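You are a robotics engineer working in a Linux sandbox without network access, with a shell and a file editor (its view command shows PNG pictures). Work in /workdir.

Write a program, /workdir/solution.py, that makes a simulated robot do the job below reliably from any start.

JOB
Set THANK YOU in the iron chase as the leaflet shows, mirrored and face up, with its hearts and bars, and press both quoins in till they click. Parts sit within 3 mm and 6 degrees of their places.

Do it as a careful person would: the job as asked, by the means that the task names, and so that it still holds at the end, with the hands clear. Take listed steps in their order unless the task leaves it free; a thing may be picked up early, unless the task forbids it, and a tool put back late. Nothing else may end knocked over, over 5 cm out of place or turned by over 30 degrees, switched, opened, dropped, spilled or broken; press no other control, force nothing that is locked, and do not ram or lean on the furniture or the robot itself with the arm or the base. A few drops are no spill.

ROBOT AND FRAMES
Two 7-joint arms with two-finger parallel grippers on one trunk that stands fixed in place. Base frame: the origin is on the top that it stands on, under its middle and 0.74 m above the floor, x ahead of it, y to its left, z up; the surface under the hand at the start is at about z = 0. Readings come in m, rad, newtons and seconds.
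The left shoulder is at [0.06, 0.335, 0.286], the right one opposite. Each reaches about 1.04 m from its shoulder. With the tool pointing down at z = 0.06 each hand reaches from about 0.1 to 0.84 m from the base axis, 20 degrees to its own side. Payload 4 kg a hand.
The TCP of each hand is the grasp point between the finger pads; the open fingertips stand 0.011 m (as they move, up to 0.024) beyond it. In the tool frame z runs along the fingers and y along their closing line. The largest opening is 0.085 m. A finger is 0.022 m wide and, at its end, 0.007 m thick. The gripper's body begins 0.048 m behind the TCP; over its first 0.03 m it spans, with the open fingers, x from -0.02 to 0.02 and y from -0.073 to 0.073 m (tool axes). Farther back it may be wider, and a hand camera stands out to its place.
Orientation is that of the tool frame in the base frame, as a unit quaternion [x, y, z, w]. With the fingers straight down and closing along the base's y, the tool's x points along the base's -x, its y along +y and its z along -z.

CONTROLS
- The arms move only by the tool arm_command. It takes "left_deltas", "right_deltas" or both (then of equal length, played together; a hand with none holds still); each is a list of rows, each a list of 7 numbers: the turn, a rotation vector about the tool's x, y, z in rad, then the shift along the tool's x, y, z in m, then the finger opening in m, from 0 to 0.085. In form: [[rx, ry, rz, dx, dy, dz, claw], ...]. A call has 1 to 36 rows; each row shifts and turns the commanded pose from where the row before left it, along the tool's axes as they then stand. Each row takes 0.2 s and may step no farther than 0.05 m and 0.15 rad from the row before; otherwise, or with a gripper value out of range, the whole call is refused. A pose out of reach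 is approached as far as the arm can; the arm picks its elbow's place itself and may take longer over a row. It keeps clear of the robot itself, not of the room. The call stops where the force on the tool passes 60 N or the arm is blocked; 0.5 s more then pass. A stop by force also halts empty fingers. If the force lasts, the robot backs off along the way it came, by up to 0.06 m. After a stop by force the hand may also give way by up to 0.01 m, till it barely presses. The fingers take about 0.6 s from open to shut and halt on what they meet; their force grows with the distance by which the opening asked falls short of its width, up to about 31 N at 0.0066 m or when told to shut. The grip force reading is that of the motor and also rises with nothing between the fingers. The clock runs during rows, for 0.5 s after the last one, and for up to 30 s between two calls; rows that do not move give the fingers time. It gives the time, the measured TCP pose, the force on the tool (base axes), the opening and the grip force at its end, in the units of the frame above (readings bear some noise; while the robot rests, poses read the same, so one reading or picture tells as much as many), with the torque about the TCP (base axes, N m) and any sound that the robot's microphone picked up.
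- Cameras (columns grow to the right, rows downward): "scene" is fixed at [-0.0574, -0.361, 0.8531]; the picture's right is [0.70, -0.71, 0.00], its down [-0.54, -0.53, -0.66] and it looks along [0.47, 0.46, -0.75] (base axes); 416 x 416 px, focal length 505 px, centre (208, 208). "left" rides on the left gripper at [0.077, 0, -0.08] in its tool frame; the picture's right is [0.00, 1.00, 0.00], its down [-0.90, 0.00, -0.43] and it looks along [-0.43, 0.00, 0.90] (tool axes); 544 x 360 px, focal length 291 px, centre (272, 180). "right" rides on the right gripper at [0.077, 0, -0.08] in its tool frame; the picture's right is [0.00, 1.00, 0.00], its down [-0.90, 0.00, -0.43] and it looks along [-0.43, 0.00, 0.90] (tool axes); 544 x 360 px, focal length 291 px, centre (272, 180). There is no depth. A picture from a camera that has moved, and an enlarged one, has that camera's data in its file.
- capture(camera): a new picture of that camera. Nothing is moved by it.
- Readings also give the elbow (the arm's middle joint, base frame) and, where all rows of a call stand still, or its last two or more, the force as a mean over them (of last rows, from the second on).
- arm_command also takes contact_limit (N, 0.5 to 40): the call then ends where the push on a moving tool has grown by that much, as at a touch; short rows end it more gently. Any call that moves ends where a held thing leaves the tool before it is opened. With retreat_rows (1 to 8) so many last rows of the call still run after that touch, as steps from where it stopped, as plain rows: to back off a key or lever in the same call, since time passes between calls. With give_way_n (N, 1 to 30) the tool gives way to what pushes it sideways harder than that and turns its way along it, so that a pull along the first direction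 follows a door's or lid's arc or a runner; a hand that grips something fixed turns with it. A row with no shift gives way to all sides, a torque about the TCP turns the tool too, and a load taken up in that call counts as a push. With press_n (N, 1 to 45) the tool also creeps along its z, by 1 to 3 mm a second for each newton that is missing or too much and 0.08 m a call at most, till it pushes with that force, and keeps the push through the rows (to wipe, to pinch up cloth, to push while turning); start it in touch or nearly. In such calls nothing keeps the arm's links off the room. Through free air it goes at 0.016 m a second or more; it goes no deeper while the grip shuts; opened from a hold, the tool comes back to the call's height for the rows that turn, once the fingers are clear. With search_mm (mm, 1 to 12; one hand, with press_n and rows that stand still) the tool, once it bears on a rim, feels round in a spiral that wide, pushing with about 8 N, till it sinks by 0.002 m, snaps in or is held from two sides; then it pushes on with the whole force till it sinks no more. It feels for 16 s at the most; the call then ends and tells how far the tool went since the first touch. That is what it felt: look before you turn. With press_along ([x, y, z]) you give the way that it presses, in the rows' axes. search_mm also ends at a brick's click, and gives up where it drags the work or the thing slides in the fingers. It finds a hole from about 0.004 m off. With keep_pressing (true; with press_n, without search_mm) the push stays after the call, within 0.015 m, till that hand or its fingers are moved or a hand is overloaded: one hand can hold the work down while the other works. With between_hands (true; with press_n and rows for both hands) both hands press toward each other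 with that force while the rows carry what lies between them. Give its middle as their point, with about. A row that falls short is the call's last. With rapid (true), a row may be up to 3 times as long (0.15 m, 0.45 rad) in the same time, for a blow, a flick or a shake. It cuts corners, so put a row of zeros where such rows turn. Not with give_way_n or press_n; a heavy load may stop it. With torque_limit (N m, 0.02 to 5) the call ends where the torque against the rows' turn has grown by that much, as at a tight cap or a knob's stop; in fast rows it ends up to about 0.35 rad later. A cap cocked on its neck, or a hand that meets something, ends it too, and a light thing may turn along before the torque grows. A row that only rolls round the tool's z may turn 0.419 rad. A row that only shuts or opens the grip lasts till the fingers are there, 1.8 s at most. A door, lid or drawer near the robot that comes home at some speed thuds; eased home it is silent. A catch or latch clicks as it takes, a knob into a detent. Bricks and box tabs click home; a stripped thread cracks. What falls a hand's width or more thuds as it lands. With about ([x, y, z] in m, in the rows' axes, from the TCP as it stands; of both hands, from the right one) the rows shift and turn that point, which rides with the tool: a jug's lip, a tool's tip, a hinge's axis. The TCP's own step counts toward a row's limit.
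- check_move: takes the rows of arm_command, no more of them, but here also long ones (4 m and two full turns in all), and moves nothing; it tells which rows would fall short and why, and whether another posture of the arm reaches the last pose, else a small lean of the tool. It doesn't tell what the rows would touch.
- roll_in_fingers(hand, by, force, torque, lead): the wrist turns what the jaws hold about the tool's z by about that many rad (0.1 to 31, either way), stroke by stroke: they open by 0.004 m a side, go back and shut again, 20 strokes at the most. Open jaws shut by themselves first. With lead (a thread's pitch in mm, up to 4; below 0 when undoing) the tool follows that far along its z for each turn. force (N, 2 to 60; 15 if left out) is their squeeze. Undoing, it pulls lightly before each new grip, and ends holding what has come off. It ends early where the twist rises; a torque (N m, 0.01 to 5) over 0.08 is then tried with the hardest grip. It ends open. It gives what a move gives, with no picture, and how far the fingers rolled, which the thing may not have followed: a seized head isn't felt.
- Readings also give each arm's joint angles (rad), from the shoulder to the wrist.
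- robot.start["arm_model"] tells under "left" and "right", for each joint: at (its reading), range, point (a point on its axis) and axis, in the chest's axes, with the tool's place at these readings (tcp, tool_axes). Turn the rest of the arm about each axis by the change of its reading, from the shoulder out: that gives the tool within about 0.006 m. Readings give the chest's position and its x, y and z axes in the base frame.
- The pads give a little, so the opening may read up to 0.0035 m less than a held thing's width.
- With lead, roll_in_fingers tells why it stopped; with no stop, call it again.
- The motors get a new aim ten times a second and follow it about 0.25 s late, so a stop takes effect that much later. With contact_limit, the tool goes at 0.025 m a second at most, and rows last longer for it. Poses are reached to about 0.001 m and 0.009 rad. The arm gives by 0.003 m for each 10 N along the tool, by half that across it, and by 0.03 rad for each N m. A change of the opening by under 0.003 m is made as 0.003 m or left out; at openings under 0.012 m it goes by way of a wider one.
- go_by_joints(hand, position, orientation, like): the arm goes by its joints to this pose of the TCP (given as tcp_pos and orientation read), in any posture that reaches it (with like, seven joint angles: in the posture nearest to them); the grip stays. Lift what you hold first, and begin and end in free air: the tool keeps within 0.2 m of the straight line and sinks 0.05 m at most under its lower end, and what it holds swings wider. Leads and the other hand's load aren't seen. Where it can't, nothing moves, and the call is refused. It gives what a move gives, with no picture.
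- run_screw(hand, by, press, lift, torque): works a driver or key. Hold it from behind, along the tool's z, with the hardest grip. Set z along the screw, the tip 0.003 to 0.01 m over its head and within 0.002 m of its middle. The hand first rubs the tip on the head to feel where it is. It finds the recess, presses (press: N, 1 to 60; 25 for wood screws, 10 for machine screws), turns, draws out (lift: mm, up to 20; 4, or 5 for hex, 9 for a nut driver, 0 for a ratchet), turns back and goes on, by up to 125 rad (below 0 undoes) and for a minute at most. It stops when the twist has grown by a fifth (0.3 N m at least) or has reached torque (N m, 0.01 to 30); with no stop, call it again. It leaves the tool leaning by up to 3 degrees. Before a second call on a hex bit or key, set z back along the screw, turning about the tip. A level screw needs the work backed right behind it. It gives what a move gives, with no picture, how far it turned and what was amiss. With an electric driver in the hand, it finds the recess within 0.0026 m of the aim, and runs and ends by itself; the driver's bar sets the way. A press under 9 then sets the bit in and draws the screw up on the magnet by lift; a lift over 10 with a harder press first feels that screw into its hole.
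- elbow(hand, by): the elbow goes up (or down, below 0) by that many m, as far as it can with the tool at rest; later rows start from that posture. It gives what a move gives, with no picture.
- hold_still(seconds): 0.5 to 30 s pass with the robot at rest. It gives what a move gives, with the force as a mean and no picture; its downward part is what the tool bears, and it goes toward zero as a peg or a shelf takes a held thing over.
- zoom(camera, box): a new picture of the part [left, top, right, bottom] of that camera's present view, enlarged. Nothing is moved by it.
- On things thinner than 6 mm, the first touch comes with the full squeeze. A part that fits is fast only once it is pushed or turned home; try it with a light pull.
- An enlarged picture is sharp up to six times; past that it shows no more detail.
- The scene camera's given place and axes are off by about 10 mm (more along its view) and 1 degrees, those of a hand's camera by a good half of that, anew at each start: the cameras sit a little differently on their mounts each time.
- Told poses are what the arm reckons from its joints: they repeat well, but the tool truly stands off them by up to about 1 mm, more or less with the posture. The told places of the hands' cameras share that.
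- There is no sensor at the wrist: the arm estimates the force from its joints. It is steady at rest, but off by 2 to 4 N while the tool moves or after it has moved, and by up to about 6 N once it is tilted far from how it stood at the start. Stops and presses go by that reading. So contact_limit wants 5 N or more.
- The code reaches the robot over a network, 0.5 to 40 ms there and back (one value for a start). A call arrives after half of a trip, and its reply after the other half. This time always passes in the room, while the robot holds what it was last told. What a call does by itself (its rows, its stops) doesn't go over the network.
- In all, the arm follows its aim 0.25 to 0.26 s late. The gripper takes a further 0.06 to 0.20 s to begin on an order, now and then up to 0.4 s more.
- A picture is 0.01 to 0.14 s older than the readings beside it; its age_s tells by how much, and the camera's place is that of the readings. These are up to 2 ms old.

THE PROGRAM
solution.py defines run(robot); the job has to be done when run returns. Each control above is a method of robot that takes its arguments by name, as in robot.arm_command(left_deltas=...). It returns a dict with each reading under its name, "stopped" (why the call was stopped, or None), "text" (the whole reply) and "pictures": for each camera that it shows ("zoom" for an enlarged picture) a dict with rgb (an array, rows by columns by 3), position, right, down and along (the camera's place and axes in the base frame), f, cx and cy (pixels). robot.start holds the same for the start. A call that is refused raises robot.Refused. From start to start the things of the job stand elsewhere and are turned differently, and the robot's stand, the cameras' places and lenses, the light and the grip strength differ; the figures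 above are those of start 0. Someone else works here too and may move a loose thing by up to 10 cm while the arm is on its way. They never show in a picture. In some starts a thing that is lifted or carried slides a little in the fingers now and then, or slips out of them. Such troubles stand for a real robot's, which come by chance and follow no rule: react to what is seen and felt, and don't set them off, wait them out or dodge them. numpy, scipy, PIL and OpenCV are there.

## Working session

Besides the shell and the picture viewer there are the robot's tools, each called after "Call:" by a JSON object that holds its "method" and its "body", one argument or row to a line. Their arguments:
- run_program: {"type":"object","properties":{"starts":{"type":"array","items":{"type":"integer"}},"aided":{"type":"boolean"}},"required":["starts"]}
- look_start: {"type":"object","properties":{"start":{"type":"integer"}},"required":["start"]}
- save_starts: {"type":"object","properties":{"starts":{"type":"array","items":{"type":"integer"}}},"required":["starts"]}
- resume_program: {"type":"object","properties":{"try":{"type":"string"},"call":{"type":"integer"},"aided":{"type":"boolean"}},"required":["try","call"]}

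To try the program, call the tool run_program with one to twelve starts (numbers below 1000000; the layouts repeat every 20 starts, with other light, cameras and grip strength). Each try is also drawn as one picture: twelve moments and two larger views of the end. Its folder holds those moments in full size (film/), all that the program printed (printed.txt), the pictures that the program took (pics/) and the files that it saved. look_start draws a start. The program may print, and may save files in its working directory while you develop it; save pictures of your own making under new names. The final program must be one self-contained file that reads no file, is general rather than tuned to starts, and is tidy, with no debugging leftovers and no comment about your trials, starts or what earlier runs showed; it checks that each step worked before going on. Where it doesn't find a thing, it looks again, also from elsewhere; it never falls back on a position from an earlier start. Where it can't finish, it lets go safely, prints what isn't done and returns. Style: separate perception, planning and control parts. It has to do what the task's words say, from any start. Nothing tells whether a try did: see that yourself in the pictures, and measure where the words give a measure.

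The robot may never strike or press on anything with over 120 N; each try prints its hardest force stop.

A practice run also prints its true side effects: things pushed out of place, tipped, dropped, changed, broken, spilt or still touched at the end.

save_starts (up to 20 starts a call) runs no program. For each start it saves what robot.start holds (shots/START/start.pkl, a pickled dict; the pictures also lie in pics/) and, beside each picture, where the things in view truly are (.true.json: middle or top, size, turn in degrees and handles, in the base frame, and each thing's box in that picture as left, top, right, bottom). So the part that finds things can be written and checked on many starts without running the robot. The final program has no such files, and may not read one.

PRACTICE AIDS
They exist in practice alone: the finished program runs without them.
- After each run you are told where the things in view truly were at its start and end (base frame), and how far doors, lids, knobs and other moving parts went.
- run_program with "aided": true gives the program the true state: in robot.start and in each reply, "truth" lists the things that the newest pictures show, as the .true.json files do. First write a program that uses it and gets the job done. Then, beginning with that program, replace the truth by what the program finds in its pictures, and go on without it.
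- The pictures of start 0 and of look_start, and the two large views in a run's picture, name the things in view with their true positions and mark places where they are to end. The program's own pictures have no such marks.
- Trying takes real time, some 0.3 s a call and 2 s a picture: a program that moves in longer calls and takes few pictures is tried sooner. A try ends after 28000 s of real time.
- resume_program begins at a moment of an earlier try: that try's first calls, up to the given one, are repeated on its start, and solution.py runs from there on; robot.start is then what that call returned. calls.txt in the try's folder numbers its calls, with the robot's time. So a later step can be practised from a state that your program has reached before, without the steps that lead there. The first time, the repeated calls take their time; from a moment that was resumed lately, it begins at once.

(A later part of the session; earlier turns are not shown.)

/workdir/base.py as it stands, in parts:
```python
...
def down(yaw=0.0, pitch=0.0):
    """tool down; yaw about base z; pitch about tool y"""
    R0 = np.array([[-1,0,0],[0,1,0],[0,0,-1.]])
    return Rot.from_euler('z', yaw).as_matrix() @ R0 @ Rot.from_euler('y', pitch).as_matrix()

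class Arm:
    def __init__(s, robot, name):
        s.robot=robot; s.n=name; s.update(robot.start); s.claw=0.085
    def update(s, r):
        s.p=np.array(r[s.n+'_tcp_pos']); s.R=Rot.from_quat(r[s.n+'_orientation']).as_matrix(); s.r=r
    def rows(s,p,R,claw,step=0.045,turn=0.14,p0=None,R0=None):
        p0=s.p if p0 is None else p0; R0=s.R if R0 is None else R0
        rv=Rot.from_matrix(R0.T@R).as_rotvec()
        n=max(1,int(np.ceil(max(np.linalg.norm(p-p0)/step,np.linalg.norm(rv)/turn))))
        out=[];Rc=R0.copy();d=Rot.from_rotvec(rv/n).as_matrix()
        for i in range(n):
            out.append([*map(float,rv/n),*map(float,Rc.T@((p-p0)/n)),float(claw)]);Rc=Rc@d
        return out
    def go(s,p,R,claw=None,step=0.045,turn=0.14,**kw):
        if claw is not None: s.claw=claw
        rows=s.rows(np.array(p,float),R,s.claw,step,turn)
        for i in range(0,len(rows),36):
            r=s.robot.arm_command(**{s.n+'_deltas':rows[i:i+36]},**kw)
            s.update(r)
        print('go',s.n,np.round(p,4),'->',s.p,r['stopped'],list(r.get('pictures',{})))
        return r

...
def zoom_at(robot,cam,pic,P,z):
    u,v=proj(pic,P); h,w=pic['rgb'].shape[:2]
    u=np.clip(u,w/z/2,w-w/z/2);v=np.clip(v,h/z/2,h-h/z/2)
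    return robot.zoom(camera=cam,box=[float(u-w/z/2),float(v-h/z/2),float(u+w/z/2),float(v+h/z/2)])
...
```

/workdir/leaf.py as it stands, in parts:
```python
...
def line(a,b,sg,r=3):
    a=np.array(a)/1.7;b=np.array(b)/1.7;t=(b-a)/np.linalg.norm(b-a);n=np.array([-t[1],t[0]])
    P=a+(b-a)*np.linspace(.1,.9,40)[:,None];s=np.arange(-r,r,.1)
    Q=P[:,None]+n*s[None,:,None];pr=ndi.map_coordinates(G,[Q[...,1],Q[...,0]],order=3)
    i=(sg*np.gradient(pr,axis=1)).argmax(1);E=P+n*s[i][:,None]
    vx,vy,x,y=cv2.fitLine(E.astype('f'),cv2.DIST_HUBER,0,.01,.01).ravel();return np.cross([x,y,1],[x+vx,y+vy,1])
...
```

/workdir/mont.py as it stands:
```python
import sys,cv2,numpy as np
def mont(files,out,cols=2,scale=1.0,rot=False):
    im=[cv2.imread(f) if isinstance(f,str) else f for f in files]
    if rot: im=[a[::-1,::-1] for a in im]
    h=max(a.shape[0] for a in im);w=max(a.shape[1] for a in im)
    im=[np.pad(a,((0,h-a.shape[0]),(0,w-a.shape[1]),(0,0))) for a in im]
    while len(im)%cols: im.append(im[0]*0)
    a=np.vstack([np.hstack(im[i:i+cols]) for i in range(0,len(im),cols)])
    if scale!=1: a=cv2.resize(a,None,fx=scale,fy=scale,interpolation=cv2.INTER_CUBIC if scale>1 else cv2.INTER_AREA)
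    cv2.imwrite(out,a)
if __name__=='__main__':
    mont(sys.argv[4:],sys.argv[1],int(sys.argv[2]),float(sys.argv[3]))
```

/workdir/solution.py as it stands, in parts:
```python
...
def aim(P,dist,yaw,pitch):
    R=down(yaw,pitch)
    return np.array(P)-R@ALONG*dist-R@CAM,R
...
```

```bash
cd /workdir; grep -v '^go' runs/005*/printed.txt | cut -c1-420
```

```text
0.122 0.275 left 51 left hand would fall short: row 2, 3 (row 2: joint 4 at its end (1 is at the shoulder); short by 0.1 m and 0.0 rad; no clear posture reaches the last pose from here)
0.122 0.275 left 141 left hand would fall short: row 2, 3 (row 2: joint 4 at its end (1 is at the shoulder); short by 0.1 m and 0.0 rad; no clear posture reaches the last pose from here; it does with the tool turned by [0.332, 0.401, 0.0] rad about the base axes)
0.122 0.275 left 231 left hand would fall short: row 2, 3 (row 2: joint 4 at its end (1 is at the shoulder); short by 0.106 m and 0.0 rad; no clear posture reaches the last pose from here)
0.122 0.275 left 321 left hand would fall short: row 2, 3 (row 2: joint 4 at its end (1 is at the shoulder); short by 0.107 m and 0.0 rad; no clear posture reaches the last pose from here)
0.122 0.275 right 51 right hand would fall short: row 2, 3 (row 2: the arm would meet the robot's body; short by 0.075 m and 0.0 rad; no clear posture reaches the last pose from here)
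0.122 0.275 right 141 right hand would fall short: row 2, 3 (row 2: the arm would meet the other arm; short by 0.041 m and 0.0 rad; no clear posture reaches the last pose from here; it does with the tool turned by [-0.052, 0.524, 0.0] rad about the base axes)
0.122 0.275 right 231 right hand would fall short: row 2, 3 (row 2: the arm would meet the robot's body; short by 0.054 m and 0.0 rad; no clear posture reaches the last pose from here)
0.122 0.275 right 321 right hand would fall short: row 2, 3 (row 2: the arm would meet the other arm; short by 0.08 m and 0.0 rad; no clear posture reaches the last pose from here)
0.074 0.243 left 183 left hand would fall short: row 2, 3 (row 2: joint 4 at its end (1 is at the shoulder); short by 0.134 m and 0.0 rad; no clear posture reaches the last pose from here; it does with the tool turned by [0.524, 0.035, 0.0] rad about the base axes)
0.074 0.243 left 273 left hand would fall short: row 2, 3 (row 2: joint 4 at its end (1 is at the shoulder); short by 0.135 m and 0.0 rad; no clear posture reaches the last pose from here; it does with the tool turned by [0.524, 0.035, 0.0] rad about the base axes)
0.074 0.243 left 3 left hand would fall short: row 2, 3 (row 2: joint 4 at its end (1 is at the shoulder); short by 0.134 m and 0.0 rad; no clear posture reaches the last pose from here)
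0.074 0.243 left 93 left hand would fall short: row 2, 3 (row 2: joint 4 at its end (1 is at the shoulder); short by 0.136 m and 0.0 rad; no clear posture reaches the last pose from here; it does with the tool turned by [0.524, 0.035, 0.0] rad about the base axes)
0.074 0.243 right 183 right hand would fall short: row 2, 3 (row 2: the arm would meet the robot's body; short by 0.058 m and 0.0 rad; no clear posture reaches the last pose from here; it does with the tool turned by [0.524, 0.035, 0.0] rad about the base axes)
0.074 0.243 right 273 right hand would fall short: row 2, 3 (row 2: the arm would meet the other arm; short by 0.094 m and 0.0 rad; no clear posture reaches the last pose from here; it does with the tool turned by [0.524, 0.035, 0.0] rad about the base axes)
0.074 0.243 right 3 right hand would fall short: row 1, 2, 3 (row 1: joint 7 at its end (1 is at the shoulder); short by 0.066 m and 0.349 rad; no clear posture reaches the last pose from here; it does with the tool turned by [0.349, 0.384, 0.0] rad about the base axes)
0.074 0.243 right 93 right hand would fall short: row 2, 3 (row 2: the arm would meet the other arm; short by 0.056 m and 0.0 rad; no clear posture reaches the last pose from here; it does with the tool turned by [0.175, 0.192, 0.0] rad about the base axes)
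-0.008 0.121 left 171 left hand would fall short: row 3 (row 3: joint 4, 7 at its end (1 is at the shoulder); short by 0.02 m and 0.0 rad; no clear posture reaches the last pose from here; it does with the tool turned by [0.262, -0.035, 0.0] rad about the base axes)
-0.008 0.121 left 261 left hand would fall short: row 3 (row 3: joint 4, 7 at its end (1 is at the shoulder); short by 0.045 m and 0.0 rad; no clear posture reaches the last pose from here; it does with the tool turned by [0.209, 0.157, 0.0] rad about the base axes)
-0.008 0.121 left 351 left hand would fall short: row 3 (row 3: joint 4 at its end (1 is at the shoulder); short by 0.062 m and 0.0 rad; no clear posture reaches the last pose from here; it does with the tool turned by [0.209, 0.157, 0.0] rad about the base axes)
-0.008 0.121 left 81 left hand would fall short: row 3 (row 3: joint 4 at its end (1 is at the shoulder); short by 0.012 m and 0.0 rad; no clear posture reaches the last pose from here; it does with the tool turned by [-0.035, -0.262, 0.0] rad about the base axes)
-0.008 0.121 right 171 every row is in reach
-0.008 0.121 right 261 every row is in reach
-0.008 0.121 right 351 every row is in reach
-0.008 0.121 right 81 right hand would fall short: row 2, 3 (row 2: the arm would meet the robot's body; short by 0.01 m and 0.0 rad; another posture of the arm reaches the last pose)
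0.107 0.047 left 37 every row is in reach
0.107 0.047 left 127 every row is in reach
0.107 0.047 left 217 every row is in reach
0.107 0.047 left 307 every row is in reach
0.107 0.047 right 37 right hand would fall short: row 3 (row 3: the arm would meet the robot's body; short by 0.085 m and 0.0 rad; another posture of the arm reaches the last pose)
0.107 0.047 right 127 every row is in reach
0.107 0.047 right 217 every row is in reach
0.107 0.047 right 307 every row is in reach
0.15 -0.336 left 138 left hand would fall short: row 2, 3 (row 2: the arm would meet the other arm; short by 0.036 m and 0.0 rad; no clear posture reaches the last pose from here; it does with the tool turned by [-0.017, 0.262, 0.0] rad about the base axes)
0.15 -0.336 left 228 left hand would fall short: row 2, 3 (row 2: the arm would meet the other arm; short by 0.036 m and 0.0 rad; no clear posture reaches the last pose from here; it does with the tool turned by [-0.384, 0.349, 0.0] rad about the base axes)
0.15 -0.336 left 318 left hand would fall short: row 1, 2, 3 (row 1: joint 7 at its end (1 is at the shoulder); short by 0.044 m and 0.157 rad; no clear posture reaches the last pose from here; it does with the tool turned by [-0.384, 0.349, 0.0] rad about the base axes)
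0.15 -0.336 left 48 left hand would fall short: row 2, 3 (row 2: the arm would meet the other arm; short by 0.036 m and 0.0 rad; no clear posture reaches the last pose from here; it does with the tool turned by [-0.384, 0.349, 0.0] rad about the base axes)
0.15 -0.336 right 138 right hand would fall short: row 2, 3 (row 2: joint 4 at its end (1 is at the shoulder); short by 0.09 m and 0.0 rad; no clear posture reaches the last pose from here; it does with the tool turned by [-0.035, 0.524, 0.0] rad about the base axes)
0.15 -0.336 right 228 right hand would fall short: row 2, 3 (row 2: joint 4 at its end (1 is at the shoulder); short by 0.085 m and 0.0 rad; no clear posture reaches the last pose from here; it does with the tool turned by [0.349, 0.384, 0.0] rad about the base axes)
0.15 -0.336 right 318 right hand would fall short: row 2, 3 (row 2: joint 4 at its end (1 is at the shoulder); short by 0.085 m and 0.0 rad; no clear posture reaches the last pose from here; it does with the tool turned by [-0.035, 0.524, 0.0] rad about the base axes)
0.15 -0.336 right 48 right hand would fall short: row 2, 3 (row 2: joint 4 at its end (1 is at the shoulder); short by 0.091 m and 0.0 rad; no clear posture reaches the last pose from here; it does with the tool turned by [-0.035, 0.524, 0.0] rad about the base axes)
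0.018 -0.16 left 305 left hand would fall short: row 2, 3 (row 2: the arm would meet the robot's body; short by 0.105 m and 0.0 rad; another posture of the arm reaches the last pose)
0.018 -0.16 left 35 every row is in reach
0.018 -0.16 left 125 every row is in reach
0.018 -0.16 left 215 every row is in reach
0.018 -0.16 right 305 right hand would fall short: row 2, 3 (row 2: joint 4 at its end (1 is at the shoulder); short by 0.102 m and 0.0 rad; no clear posture reaches the last pose from here; it does with the tool turned by [-0.209, -0.157, 0.0] rad about the base axes)
0.018 -0.16 right 35 right hand would fall short: row 2, 3 (row 2: joint 4, 7 at its end (1 is at the shoulder); short by 0.142 m and 0.0 rad; no clear posture reaches the last pose from here; it does with the tool turned by [-0.209, -0.157, 0.0] rad about the base axes)
0.018 -0.16 right 125 right hand would fall short: row 2, 3 (row 2: joint 4 at its end (1 is at the shoulder); short by 0.103 m and 0.0 rad; no clear posture reaches the last pose from here; it does with the tool turned by [-0.209, -0.157, 0.0] rad about the base axes)
0.018 -0.16 right 215 right hand would fall short: row 2, 3 (row 2: joint 4 at its end (1 is at the shoulder); short by 0.103 m and 0.0 rad; no clear posture reaches the last pose from here; it does with the tool turned by [-0.209, -0.157, 0.0] rad about the base axes)
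dict_keys(['stopped', 'text', 'right hand would fall short', 'pictures'])
  e (array([-1. , -0.5, -1. ]), array([-2.8, -5.7, -7.7]), 16.5)
  h (array([-1. , -0.9, -1.1]), array([-2.8, -5.7, -6.3]), 18.0)
  c (array([ 0.5, -0.6, -0.5]), array([-1.4,  1.4,  0.8]), 18.8)
  c (array([-0.6, -0.3,  0.6]), array([-1.4,  1.4, -0.6]), 19.5)
  c (array([ 0.3,  1. , -0.4]), array([-4.2,  1.4, -0.6]), 20.2)
  e (array([-0.1, -0.3,  0. ]), array([ 7.1,  1.4, -2. ]), 21.0)
  h (array([-0.2, -0.3,  0.1]), array([ 7.1,  1.4, -2. ]), 22.5)
  c (array([-0.3, -0.3, -0.1]), array([-2.8, -8.5, -2. ]), 23.2)
  c (array([ 0.8,  0.1, -0.1]), array([-1.4,  1.4,  7.9]), 24.0)
  c (array([-1.1, -0.1, -0.3]), array([ 7.1,  1.4, -0.6]), 24.7)
  e (array([1. , 0.1, 0.8]), array([-1.4,  1.4, -0.6]), 25.4)
  h (array([0.9, 0.1, 0.6]), array([-2.8, -0. , -0.6]), 27.0)
  c (array([-0.3, -0.1, -0.4]), array([-2.8, -0. , -0.6]), 27.7)
  c (array([0. , 0. , 0.7]), array([-2.8, -0. , -0.6]), 28.4)
  c (array([ 0. , -0.1, -0.5]), array([ 7.1,  1.4, -0.6]), 29.2)
  e (array([-0.2,  0. ,  0.3]), array([-2.8, -0. ,  0.8]), 30.3)
  h (array([-0.4,  0.5,  0.2]), array([ 0. , -2.8,  0.8]), 31.9)
  c (array([ 0.8, -0.7,  0.4]), array([ 0. , -2.8,  0.8]), 32.6)
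  c (array([-0.3,  0.2, -0.7]), array([-0. ,  5.7,  0.8]), 33.3)
  c (array([-0.2,  0.5,  0.1]), array([ 0. , -2.8,  0.8]), 34.0)
time: 34.0
left_tcp_pos: [0.4, 0.33, 0.25]
left_orientation: [1.0, -0.003, 0.003, -0.002]
left_contact_force: [0.3, -0.3, 1.2]
left_torque: [-0.05, 0.05, -0.03]
left_gripper_width: 0.0403
left_gripper_force: 0.2
left_joint angles: [-0.119, 0.143, -0.136, 1.901, 0.026, 1.093, -0.021]
left_elbow: [0.1181, 0.3422, 0.702]
right_tcp_pos: [0.2998, -0.1995, 0.0601]
right_orientation: [0.707, 0.707, -0.001, 0.001]
right_contact_force: [0.9, 0.3, -0.2]
right_torque: [0.08, 0.2, -0.07]
right_gripper_width: 0.0401
right_gripper_force: 0.0
right_joint angles: [0.159, 0.476, -0.438, 2.382, 0.56, 0.377, 0.49]
right_elbow: [0.2491, -0.3059, 0.661]
right joints allow a turn about the tool's z of: [5.411, -3.316]
chest position: [0.0001, -0.0001, 0.2858]
chest axes: [[1.0, 0.0, 0.0], [0.0, 1.0, 0.0], [0.0, 0.0, 1.0]]
```

```bash
cd /workdir; python3 - <<'EOF'
s=open('base.py').read()
s=s.replace("s.update(robot.start); s.claw=0.085","s.update(robot.start); s.claw=0.085; s.cp=s.p.copy(); s.cR=s.R.copy()")
s=s.replace("rows=s.rows(np.array(p,float),R,s.claw,step,turn)","rows=s.rows(np.array(p,float),R,s.claw,step,turn,s.cp,s.cR); s.cp=np.array(p,float); s.cR=R")
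s=s.replace("    print('go',s.n,np.round(p,4),'->',s.p,r['stopped'],list(r.get('pictures',{})))","    if r['stopped']: print(r['stopped']); s.cp=s.p.copy()")
open('base.py','w').write(s)
EOF
cat > ex1.py <<'EOF'
def run(robot):
    L=Arm(robot,'left');R=Arm(robot,'right')
    L.go([0.35,0.33,0.25],down(1.57),claw=0.03)
    R.go([0.35,-0.2,0.2],down(-1.57),claw=0.03)
    A=R
    def t(tgt,yaw=-1.57,**kw):
        A.go(tgt,down(yaw),**kw)
        print(tgt,np.round((A.p-tgt)*1000,1),np.round(Rot.from_matrix(down(yaw).T@A.R).as_rotvec()*1000,1),A.r['right_joint angles'],A.r['right_contact_force'])
    t([0.35,-0.1,0.1]);t([0.35,-0.1,0.1]);t([0.35,-0.1,0.1])
    for i in range(1,9): t([0.35+0.0005*i,-0.1,0.1])
    for i in range(7,-1,-1): t([0.35+0.0005*i,-0.1,0.1])
    for i in range(1,5): t([0.35,-0.1+0.001*i,0.1])
    for i in range(2):
        t([0.35,-0.1,0.15]);t([0.35,-0.1,0.1]);t([0.35,-0.1,0.1],step=0.01)
        t([0.3,-0.3,0.15],-3);t([0.35,-0.1,0.12]);t([0.35,-0.1,0.1],step=0.005)
        t([0.37,-0.1,0.1],step=0.005)
    # hand outline
    R.go([0.33,-0.05,0.12],down(-3.14),claw=0.03)
    L.go([0.33,0.33,0.25],down(-1.57+6.28-1.5));L.go([0.33,0.22,0.2],down(-1.57,-1.135))
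    def pics(tag):
        r=robot.capture(camera='left');pickle.dump((r['pictures']['left'],R.p,R.R),open(tag+'.pkl','wb'))
    pics('h0')
    R.go([0.33,-0.05,0.12],down(-1.57));pics('h1')
    R.go([0.33,-0.05,0.12],down(-1.57),claw=0.085);R.go([0.33,-0.05,0.12],down(-1.57));pics('h2')
    R.go([0.33,-0.05,0.12],down(-1.57),claw=0.0);R.go([0.33,-0.05,0.12],down(-1.57));pics('h3')
    p=robot.capture(camera='left')['pictures']['left']
    pickle.dump((zoom_at(robot,'left',p,R.p,3)['pictures']['zoom'],R.p,R.R),open('h4.pkl','wb'))
    R.go([0.33,-0.05,0.12],down(-1.57),claw=0.03);R.go([0.33,-0.05,0.12],down(-1.57))
    pickle.dump((zoom_at(robot,'left',p,R.p,3)['pictures']['zoom'],R.p,R.R),open('h5.pkl','wb'))
    R.go([0.33,-0.3,0.25],down(-1.57));R.go([0.3,-0.2,0.25],down(-3.14,-0.6))
    R.go([0.27,-0.0,0.2],down(-3.14,-0.8))
    r=robot.capture(camera='right');pickle.dump((r['pictures']['right'],R.p,R.R),open('h6.pkl','wb'))
EOF
cat base.py ex1.py > solution.py
```

```text
(no output)
```

Call:
{"method": "run_program", "body": {
  "starts": [11]
}}

```text
start 11: the program ran to its end; ended at 72 s after 60 calls; force stops 0; side effects: none; picture: runs/006_start11/film.png
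truly, at the start (base frame, m): letter k block middle [0.447, 0.093, 0.017], turned 29.0 degrees; letter n block middle [0.204, 0.079, 0.012], turned -109.0 degrees; letter a block middle [0.131, -0.018, 0.012], turned -5.0 degrees; letter h block middle [0.203, 0.33, 0.012], turned -108.0 degrees; letter t block middle [0.504, 0.32, 0.012], turned -27.0 degrees; heart block middle [0.088, 0.073, 0.012], turned 23.0 degrees; letter u block middle [0.233, -0.075, 0.012], turned 43.0 degrees; letter o block middle [0.335, 0.099, 0.017], turned -171.0 degrees; letter y block middle [0.313, 0.037, 0.017], turned -120.0 degrees; heart block middle [0.269, 0.144, 0.017], turned -20.0 degrees; long bar middle [0.159, -0.237, 0.008], turned 149.0 degrees; long bar middle [0.247, -0.341, 0.013], turned -83.0 degrees; side bar middle [0.514, -0.412, 0.008], turned -69.0 degrees; short steel quoin middle [0.136, -0.456, 0.01], turned -17.0 degrees; long brass quoin middle [0.221, -0.16, 0.01], turned 155.0 degrees; type forme leaflet middle [0.599, -0.111, 0.133], turned -89.0 degrees
truly, at the end (base frame, m): letter k block middle [0.447, 0.093, 0.017], turned 29.0 degrees; letter n block middle [0.204, 0.079, 0.012], turned -109.0 degrees; letter a block middle [0.131, -0.018, 0.012], turned -5.0 degrees; letter h block middle [0.203, 0.33, 0.012], turned -108.0 degrees; letter t block middle [0.504, 0.32, 0.012], turned -27.0 degrees; heart block middle [0.088, 0.073, 0.012], turned 23.0 degrees; letter u block middle [0.233, -0.075, 0.012], turned 43.0 degrees; letter o block middle [0.335, 0.099, 0.017], turned -171.0 degrees; letter y block middle [0.313, 0.037, 0.017], turned -120.0 degrees; heart block middle [0.269, 0.144, 0.017], turned -20.0 degrees; long bar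 middle [0.159, -0.237, 0.008], turned 149.0 degrees; long bar middle [0.247, -0.341, 0.013], turned -83.0 degrees; side bar middle [0.514, -0.412, 0.008], turned -69.0 degrees; short steel quoin middle [0.136, -0.456, 0.01], turned -17.0 degrees; long brass quoin middle [0.221, -0.16, 0.01], turned 155.0 degrees; letter s block middle [0.284, 0.206, 0.017], turned -92.0 degrees
.5 -0.3 -0.7] [ 1.4  1.4 -2. ] [0.365, 0.499, -0.403, 2.042, 0.309, 0.658, 0.602] [1.8, 1.3, -1.2]
[0.3505, -0.1, 0.1] [ 0.1 -0.3  0.3] [ 1.4  1.4 -2. ] [0.365, 0.496, -0.405, 2.044, 0.309, 0.66, 0.602] [1.4, 1.3, -1.3]
[0.35, -0.1, 0.1] [ 0.6 -0.3  0.1] [ 1.4  1.4 -2. ] [0.365, 0.497, -0.405, 2.044, 0.307, 0.66, 0.602] [1.4, 1.3, -1.1]
[0.35, -0.099, 0.1] [-0.6 -0.2 -0.1] [ 1.4  1.4 -2. ] [0.368, 0.497, -0.405, 2.044, 0.309, 0.66, 0.599] [1.1, 0.0, -1.1]
[0.35, -0.098, 0.1] [-0.4  0.1  0.1] [ 1.4  1.4 -2. ] [0.372, 0.497, -0.405, 2.042, 0.309, 0.66, 0.597] [0.4, 0.6, -1.0]
[0.35, -0.097, 0.1] [-0.3 -0.1 -0.1] [ 1.4  1.4 -2. ] [0.374, 0.499, -0.405, 2.04, 0.309, 0.661, 0.593] [1.2, 0.4, -1.1]
[0.35, -0.096, 0.1] [-0.5  0.1  0. ] [ 1.4  1.4 -2. ] [0.377, 0.501, -0.405, 2.039, 0.309, 0.661, 0.592] [0.8, 0.1, -1.7]
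[0.35, -0.1, 0.15] [-0.4 -0.1  0. ] [-0.   2.8 -2. ] [0.316, 0.398, -0.461, 1.984, 0.237, 0.808, 0.665] [-0.5, 0.3, -1.3]
[0.35, -0.1, 0.1] [ 0.1  0.3 -1.2] [ 2.8  0.  -2. ] [0.365, 0.501, -0.407, 2.044, 0.311, 0.658, 0.599] [-0.1, 0.9, -0.4]
[0.35, -0.1, 0.1] [ 0.1  0.1 -0.4] [ 1.4  1.4 -2. ] [0.365, 0.497, -0.407, 2.046, 0.311, 0.658, 0.599] [-0.8, 1.5, -0.9]
[0.3, -0.3, 0.15] [-0.2  0.3 -0.9] [3.8 2.3 1.5] [0.065, 0.106, -0.056, 2.36, 0.005, 0.674, 0.016] [0.1, 0.0, 0.0]
[0.35, -0.1, 0.12] [ 0.   0.1 -0.9] [ 1.4 -4.2 -4.9] [0.354, 0.459, -0.422, 2.019, 0.281, 0.723, 0.625] [0.0, -0.5, -0.1]
[0.35, -0.1, 0.1] [ 0.   0.5 -0.3] [ 1.4 -4.2 -0.6] [0.375, 0.497, -0.398, 2.042, 0.309, 0.661, 0.597] [0.2, -0.7, -0.6]
[0.37, -0.1, 0.1] [ 0.2 -0.3 -0.2] [ 1.4 -4.2 -0.6] [0.347, 0.524, -0.396, 1.991, 0.311, 0.688, 0.634] [-0.6, 0.0, -1.1]
[0.35, -0.1, 0.15] [0.1 0.3 0.1] [-1.4 -1.4 -2. ] [0.325, 0.398, -0.454, 1.981, 0.241, 0.813, 0.66] [0.6, 0.0, -1.2]
[0.35, -0.1, 0.1] [-0.1  0.2 -0.8] [ 2.8 -2.8 -0.6] [0.372, 0.501, -0.403, 2.04, 0.311, 0.663, 0.595] [1.0, 0.3, -0.2]
[0.35, -0.1, 0.1] [ 0.   0.  -0.4] [ 1.4 -4.2 -0.6] [0.37, 0.497, -0.403, 2.042, 0.312, 0.661, 0.595] [1.0, 0.6, -0.6]
[0.3, -0.3, 0.15] [-0.4  0.3 -0.8] [ 1.6  6.1 -0.6] [0.066, 0.105, -0.054, 2.363, 0.005, 0.668, 0.017] [-0.3, 0.4, -0.3]
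[0.35, -0.1, 0.12] [ 0.1  0.9 -1.1] [ 2.8  0.  -0.6] [0.353, 0.459, -0.422, 2.019, 0.276, 0.719, 0.627] [-0.2, 0.2, -1.6]
[0.35, -0.1, 0.1] [-0.3  0.  -1. ] [1.4 1.4 3.6] [0.372, 0.497, -0.398, 2.047, 0.304, 0.653, 0.599] [0.4, 0.6, -0.4]
[0.37, -0.1, 0.1] [ 0.1 -0.4 -0.9] [1.4 1.4 3.6] [0.344, 0.522, -0.396, 1.995, 0.305, 0.681, 0.635] [-1.1, 0.8, -2.0]
```

```bash
cd /workdir; cat > grid.py <<'EOF'
import pickle,cv2,numpy as np
from mont import mont
from base import proj
ims=[]
for i in range(7):
    pic,p,R=pickle.load(open(f'runs/006_start11/h{i}.pkl','rb'))
    if i==6: im=cv2.resize(pic['rgb'][::-1,::-1,::-1],(600,400));ims.append(im);continue
    span=0.3 if i<4 else 0.1;S=600/span
    u,v=np.meshgrid(np.arange(600),np.arange(600))
    P=np.stack([p[0]+(u-300)/S,0*u+p[1],p[2]-0.03+(600-v)/S],-1)
    d=P-pic['position'];z=d@pic['along']
    im=cv2.remap(pic['rgb'][:,:,::-1],(pic['cx']+pic['f']*(d@pic['right'])/z).astype('f'),(pic['cy']+pic['f']*(d@pic['down'])/z).astype('f'),cv2.INTER_CUBIC)
    im=(255*(im/255.)**0.55).astype('u1')
    st=0.02 if i<4 else 0.01
    for k in range(-8,15):
        x=int(300+k*st*S);y=int(600-(0.03+k*st)*S)
        cv2.line(im,(x,0),(x,10),(0,0,255));cv2.line(im,(0,y),(10,y),(0,0,255));cv2.putText(im,str(int(k*st*1000)),(12,y+4),0,.35,(0,255,255));cv2.putText(im,str(int(k*st*1000)),(x-8,20),0,.35,(0,255,255))
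    ims.append(im)
mont([ims[i] for i in(0,1,2,4,5,6)],'v/a.png',3)
EOF
python3 grid.py
```

```text
(no output)
```

View /workdir/v/a.png

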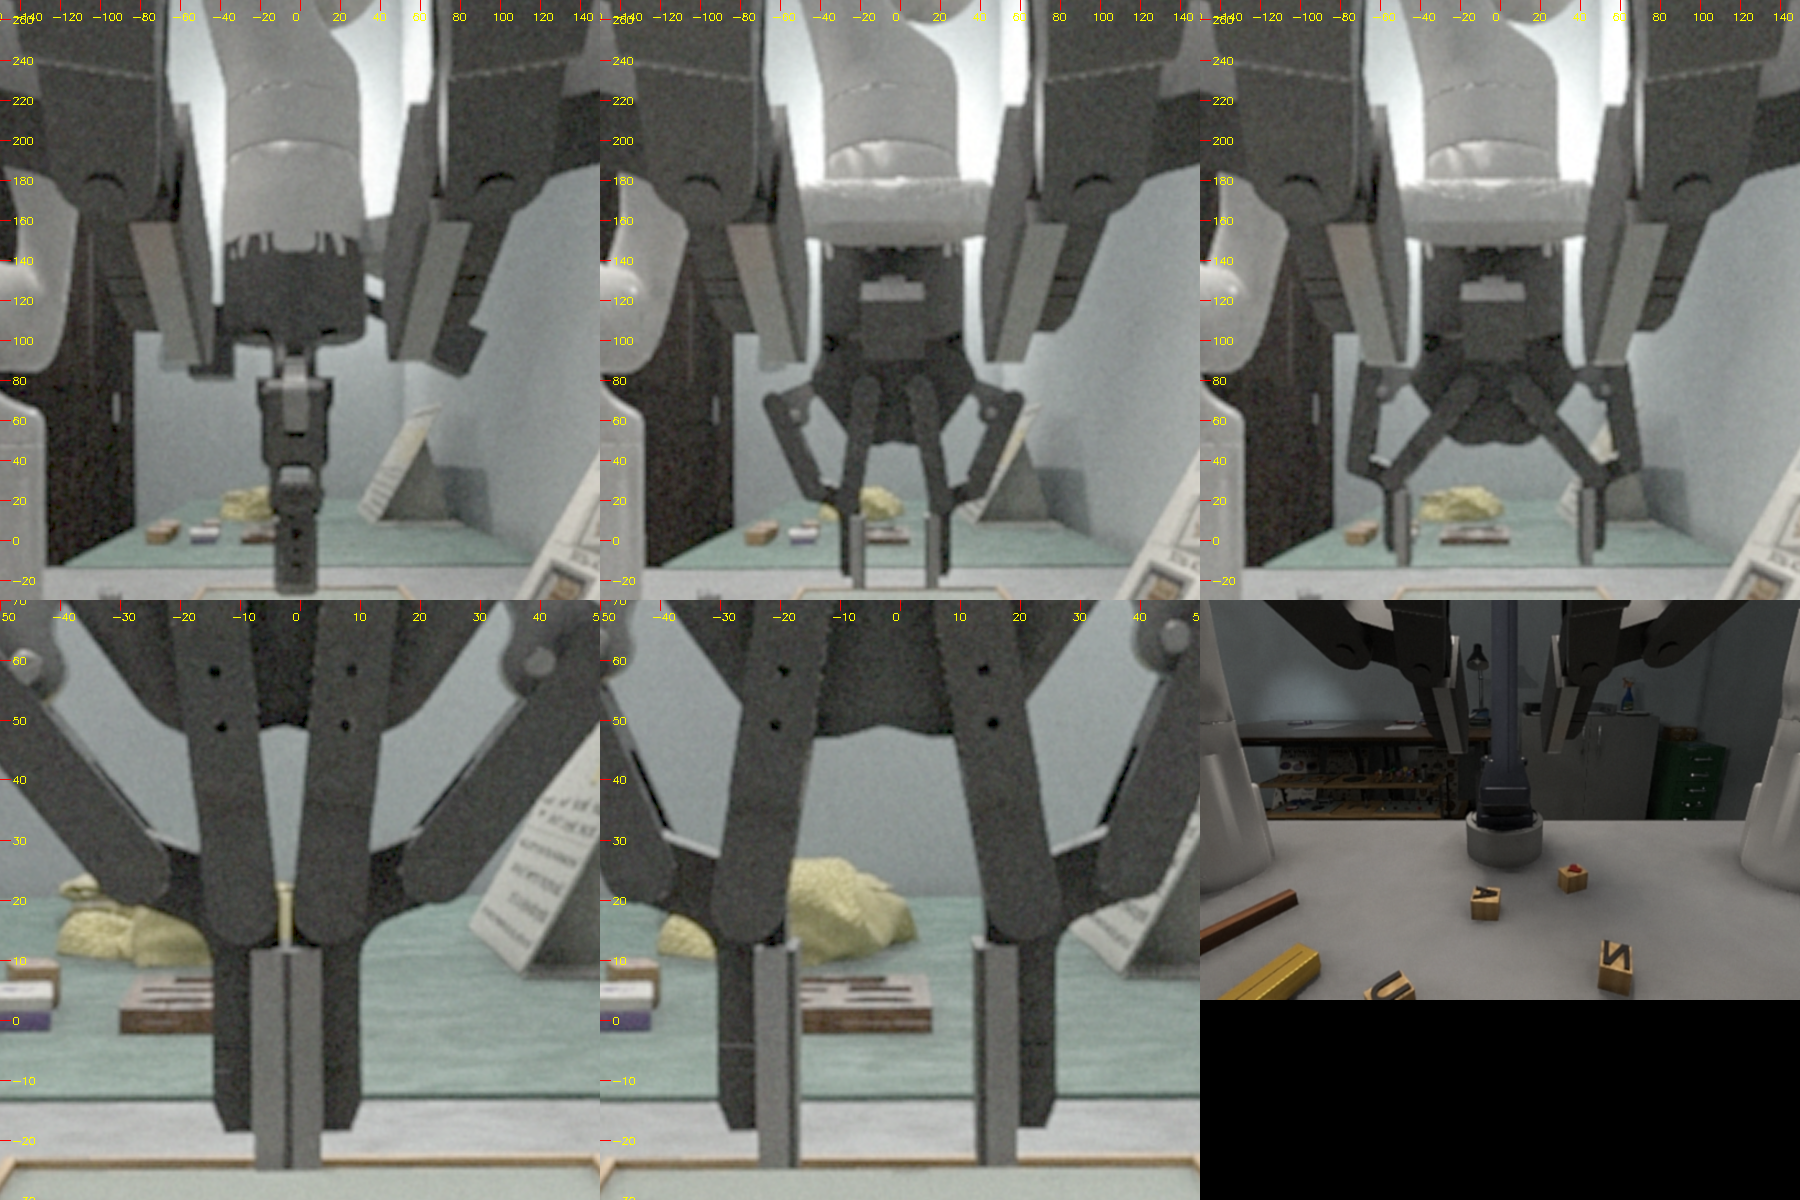

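```bash
cd /workdir; df -h . | tail -1; mkdir -p src; cat > src/a_head.py <<'EOF'
"""Sets THANK YOU, mirrored, in the iron chase and locks it with both quoins."""
from dataclasses import dataclass, field, replace

import cv2
import numpy as np
from scipy import ndimage
from scipy.optimize import least_squares
from scipy.spatial.transform import Rotation

MM = 0.001
UP = np.array([0.0, 0.0, 1.0])


def wrap(angle, period=2 * np.pi):
    return (angle + period / 2) % period - period / 2


def turn(rotvec):
    return Rotation.from_rotvec(rotvec).as_matrix()


def rotvec_of(matrix):
    return Rotation.from_matrix(matrix).as_rotvec()


def spin(yaw):
    c, s = np.cos(yaw), np.sin(yaw)
    return np.array([[c, -s, 0.0], [s, c, 0.0], [0.0, 0.0, 1.0]])


def unit(vectors):
    return vectors / np.maximum(np.linalg.norm(vectors, axis=-1, keepdims=True), 1e-12)


@dataclass(frozen=True)
class Pose:
    """A place and a set of axes (the columns of R) in the base frame."""
    p: np.ndarray
    R: np.ndarray

    def out(self, local):
        return np.asarray(local) @ self.R.T + self.p

    def into(self, points):
        return (np.asarray(points) - self.p) @ self.R

    def __matmul__(self, other):
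        return Pose(self.out(other.p), self.R @ other.R)

    def inverse(self):
        return Pose(-self.p @ self.R, self.R.T)

    def shifted(self, by):
        return Pose(self.p + by, self.R)

    def at_height(self, z):
        return Pose(np.array([self.p[0], self.p[1], z]), self.R)

    @property
    def yaw(self):
        return float(np.arctan2(self.R[1, 0], self.R[0, 0]))


def level(x, y, z, yaw):
    return Pose(np.array([x, y, z], float), spin(yaw))

EOF
cat > ex1.py <<'EOF'
import pickle
DOWN=np.diag([-1.,1,-1]);WRIST=0.31
CAMERA=np.array([0.077,0,-0.08])
def tool_axes(yaw,pitch=0.): return spin(yaw)@DOWN@turn([0,pitch,0])
def split(R):
    z=-R[:,2];ax=np.cross(UP,z);lean=unit(ax)*np.arctan2(np.linalg.norm(ax),z[2])
    F=turn(-lean)@R@DOWN
    return lean,np.arctan2(F[1,0],F[0,0])
class Arm:
    def __init__(s,robot,side):
        s.robot,s.side=robot,side;s.base=np.array(robot.start['arm_model'][side]['point'][0][:2]);s.read(robot.start);s.aim=s.pose;s.opening=0.085
    def read(s,r):
        s.r=r;s.pose=Pose(np.array(r[s.side+'_tcp_pos']),Rotation.from_quat(r[s.side+'_orientation']).as_matrix());s.q=r[s.side+'_joint angles']
    def bearing(s,pose):
        d=pose.out([0,0,-WRIST])[:2]-s.base;return np.arctan2(d[1],d[0])
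    def twist(s,pose): return wrap(split(pose.R)[1]-s.bearing(pose)-np.pi)
    def go(s,goal,step=0.04):
        l0,y0=split(s.aim.R);l1,y1=split(goal.R)
        wrist=s.q[6]*(-1 if s.side=='left' else 1)
        t0=wrist+wrap(s.twist(s.aim)-wrist)
        dy=s.twist(goal)-t0+s.bearing(goal)-s.bearing(s.aim)
        n=int(max(np.linalg.norm(goal.p-s.aim.p)/step,np.hypot(dy,np.linalg.norm(l1-l0))/0.135))+1
        rows=[];a=s.aim
        for k in np.arange(1,n+1)/n:
            b=Pose(s.aim.p+k*(goal.p-s.aim.p),turn(l0+k*(l1-l0))@spin(y0+k*dy)@DOWN)
            rows.append([*rotvec_of(a.R.T@b.R),*a.into(b.p),s.opening]);a=b
        rows+=[[0]*6+[s.opening]]*2
        for i in range(0,len(rows),36):
            s.read(s.robot.arm_command(**{s.side+'_deltas':np.array(rows[i:i+36]).tolist()}))
        s.aim=goal
        if np.linalg.norm(s.pose.p-goal.p)>0.003 or s.r['stopped']:
            print('SHORT',s.side,goal.p,s.pose.p,s.r['stopped'],s.q);s.aim=s.pose
def run(robot):
    L=Arm(robot,'left');R=Arm(robot,'right');D=[]
    for A,sg in((L,1),(R,-1)):
        A.go(A.aim.at_height(0.33));A.go(Pose(np.array([0.36,sg*0.42,0.33]),tool_axes(sg*np.pi/2)))
    for A,sg in((L,1),(R,-1)):
        for x,y in[(0.44,0.22),(0.44,0.02),(0.2,0.05),(0.24,0.27),(0.22,0.5),(0.44,0.46)]:
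            Rm=tool_axes(sg*np.pi/2,0.3)
            A.go(Pose(np.array([x,sg*y,0.3]),Rm))
            pic=robot.capture(camera=A.side)['pictures'][A.side]
            D.append((A.side,pic,A.q))
    pickle.dump(D,open('survey.pkl','wb'))
EOF
cat src/a_head.py ex1.py > solution.py
```

```text
/dev/vda        252G  1.5G   80G   2% /
```

Call:
{"method": "run_program", "body": {
  "starts": [1]
}}

```text
start 1: the program ran to its end; ended at 41 s after 29 calls; force stops 0; side effects: none; picture: runs/007_start1/film.png
truly, at the start (base frame, m): letter k block middle [0.37, 0.351, 0.017], turned 173.0 degrees; letter n block middle [0.251, 0.149, 0.017], turned 57.0 degrees; letter a block middle [0.435, 0.434, 0.012], turned -24.0 degrees; letter h block middle [0.264, 0.275, 0.017], turned 45.0 degrees; letter t block middle [0.122, 0.275, 0.012], turned 51.0 degrees; heart block middle [0.421, 0.291, 0.017], turned -108.0 degrees; letter u block middle [0.266, 0.202, 0.017], turned 8.0 degrees; letter o block middle [0.51, 0.342, 0.012], turned -130.0 degrees; letter y block middle [0.142, 0.167, 0.012], turned -105.0 degrees; heart block middle [0.308, 0.436, 0.012], turned 66.0 degrees; long bar middle [0.38, -0.413, 0.013], turned 1.0 degrees; side bar middle [0.449, -0.129, 0.008], turned -115.0 degrees; short steel quoin middle [0.319, -0.256, 0.015], turned -179.0 degrees; long brass quoin middle [0.162, 0.047, 0.01], turned -32.0 degrees; handle block middle [0.398, 0.674, 0.036], turned -90.0 degrees; cross screw middle [0.398, 0.541, 0.014], turned -90.0 degrees
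truly, at the end (base frame, m): letter k block middle [0.37, 0.351, 0.017], turned 173.0 degrees; letter n block middle [0.251, 0.149, 0.017], turned 57.0 degrees; letter a block middle [0.435, 0.434, 0.012], turned -24.0 degrees; letter h block middle [0.264, 0.275, 0.017], turned 45.0 degrees; letter t block middle [0.122, 0.275, 0.012], turned 51.0 degrees; heart block middle [0.421, 0.291, 0.017], turned -108.0 degrees; letter u block middle [0.266, 0.202, 0.017], turned 8.0 degrees; letter o block middle [0.51, 0.342, 0.012], turned -130.0 degrees; letter y block middle [0.142, 0.167, 0.012], turned -105.0 degrees; heart block middle [0.308, 0.436, 0.012], turned 66.0 degrees; long bar middle [0.38, -0.413, 0.013], turned 1.0 degrees; side bar middle [0.449, -0.129, 0.008], turned -115.0 degrees; short steel quoin middle [0.319, -0.256, 0.015], turned -179.0 degrees; long brass quoin middle [0.162, 0.047, 0.01], turned -32.0 degrees; cross screw middle [0.398, 0.541, 0.014], turned -90.0 degrees; axle nut middle [0.338, 0.541, 0.012], turned -90.0 degrees
```

```bash
cd /workdir; python3 -c "
from mont import *
import pickle,glob
D=pickle.load(open(glob.glob('runs/007*/survey.pkl')[0],'rb'))
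for s,p,q in D: print(s,q,p['position'])
mont([p['rgb'][:,:,::-1] for s,p,q in D],'v/a.png',3)"
```

```text
left [-0.452, 0.255, -0.634, 1.689, -0.154, 1.199, 1.463] [0.4404 0.1692 0.3995]
left [0.079, 0.405, -0.651, 1.51, 0.01, 1.115, 0.901] [ 0.4405 -0.0302  0.3988]
left [0.031, -0.187, -0.73, 2.046, -0.387, 1.054, 0.969] [2.003e-01 2.000e-04 3.988e-01]
left [-0.134, -0.286, 0.03, 2.161, -0.293, 1.326, 1.813] [0.2405 0.2199 0.3996]
left [-0.367, 0.012, 0.674, 1.92, -0.155, 1.47, 2.649] [0.2208 0.45   0.3994]
left [-0.185, 0.347, 0.483, 1.534, -0.393, 1.494, 2.299] [0.4415 0.4091 0.3996]
right [0.415, 0.204, 0.452, 1.716, -0.407, 1.276, 1.728] [ 0.4408 -0.1693  0.3986]
right [0.759, 0.333, 0.333, 1.534, -0.408, 1.185, 1.258] [0.4403 0.0306 0.3988]
right [1.079, -0.152, 0.127, 2.068, -0.183, 0.986, 0.705] [ 0.2    -0.0007  0.3983]
right [0.927, -0.456, 0.672, 2.176, -0.009, 1.241, 1.283] [ 0.2405 -0.2201  0.3986]
right [0.958, -0.738, 1.199, 1.927, 0.38, 1.574, 1.682] [ 0.2213 -0.4497  0.399 ]
right [1.785, -0.717, 1.676, 1.546, 0.415, 1.487, 1.475] [ 0.4419 -0.4093  0.3989]
```

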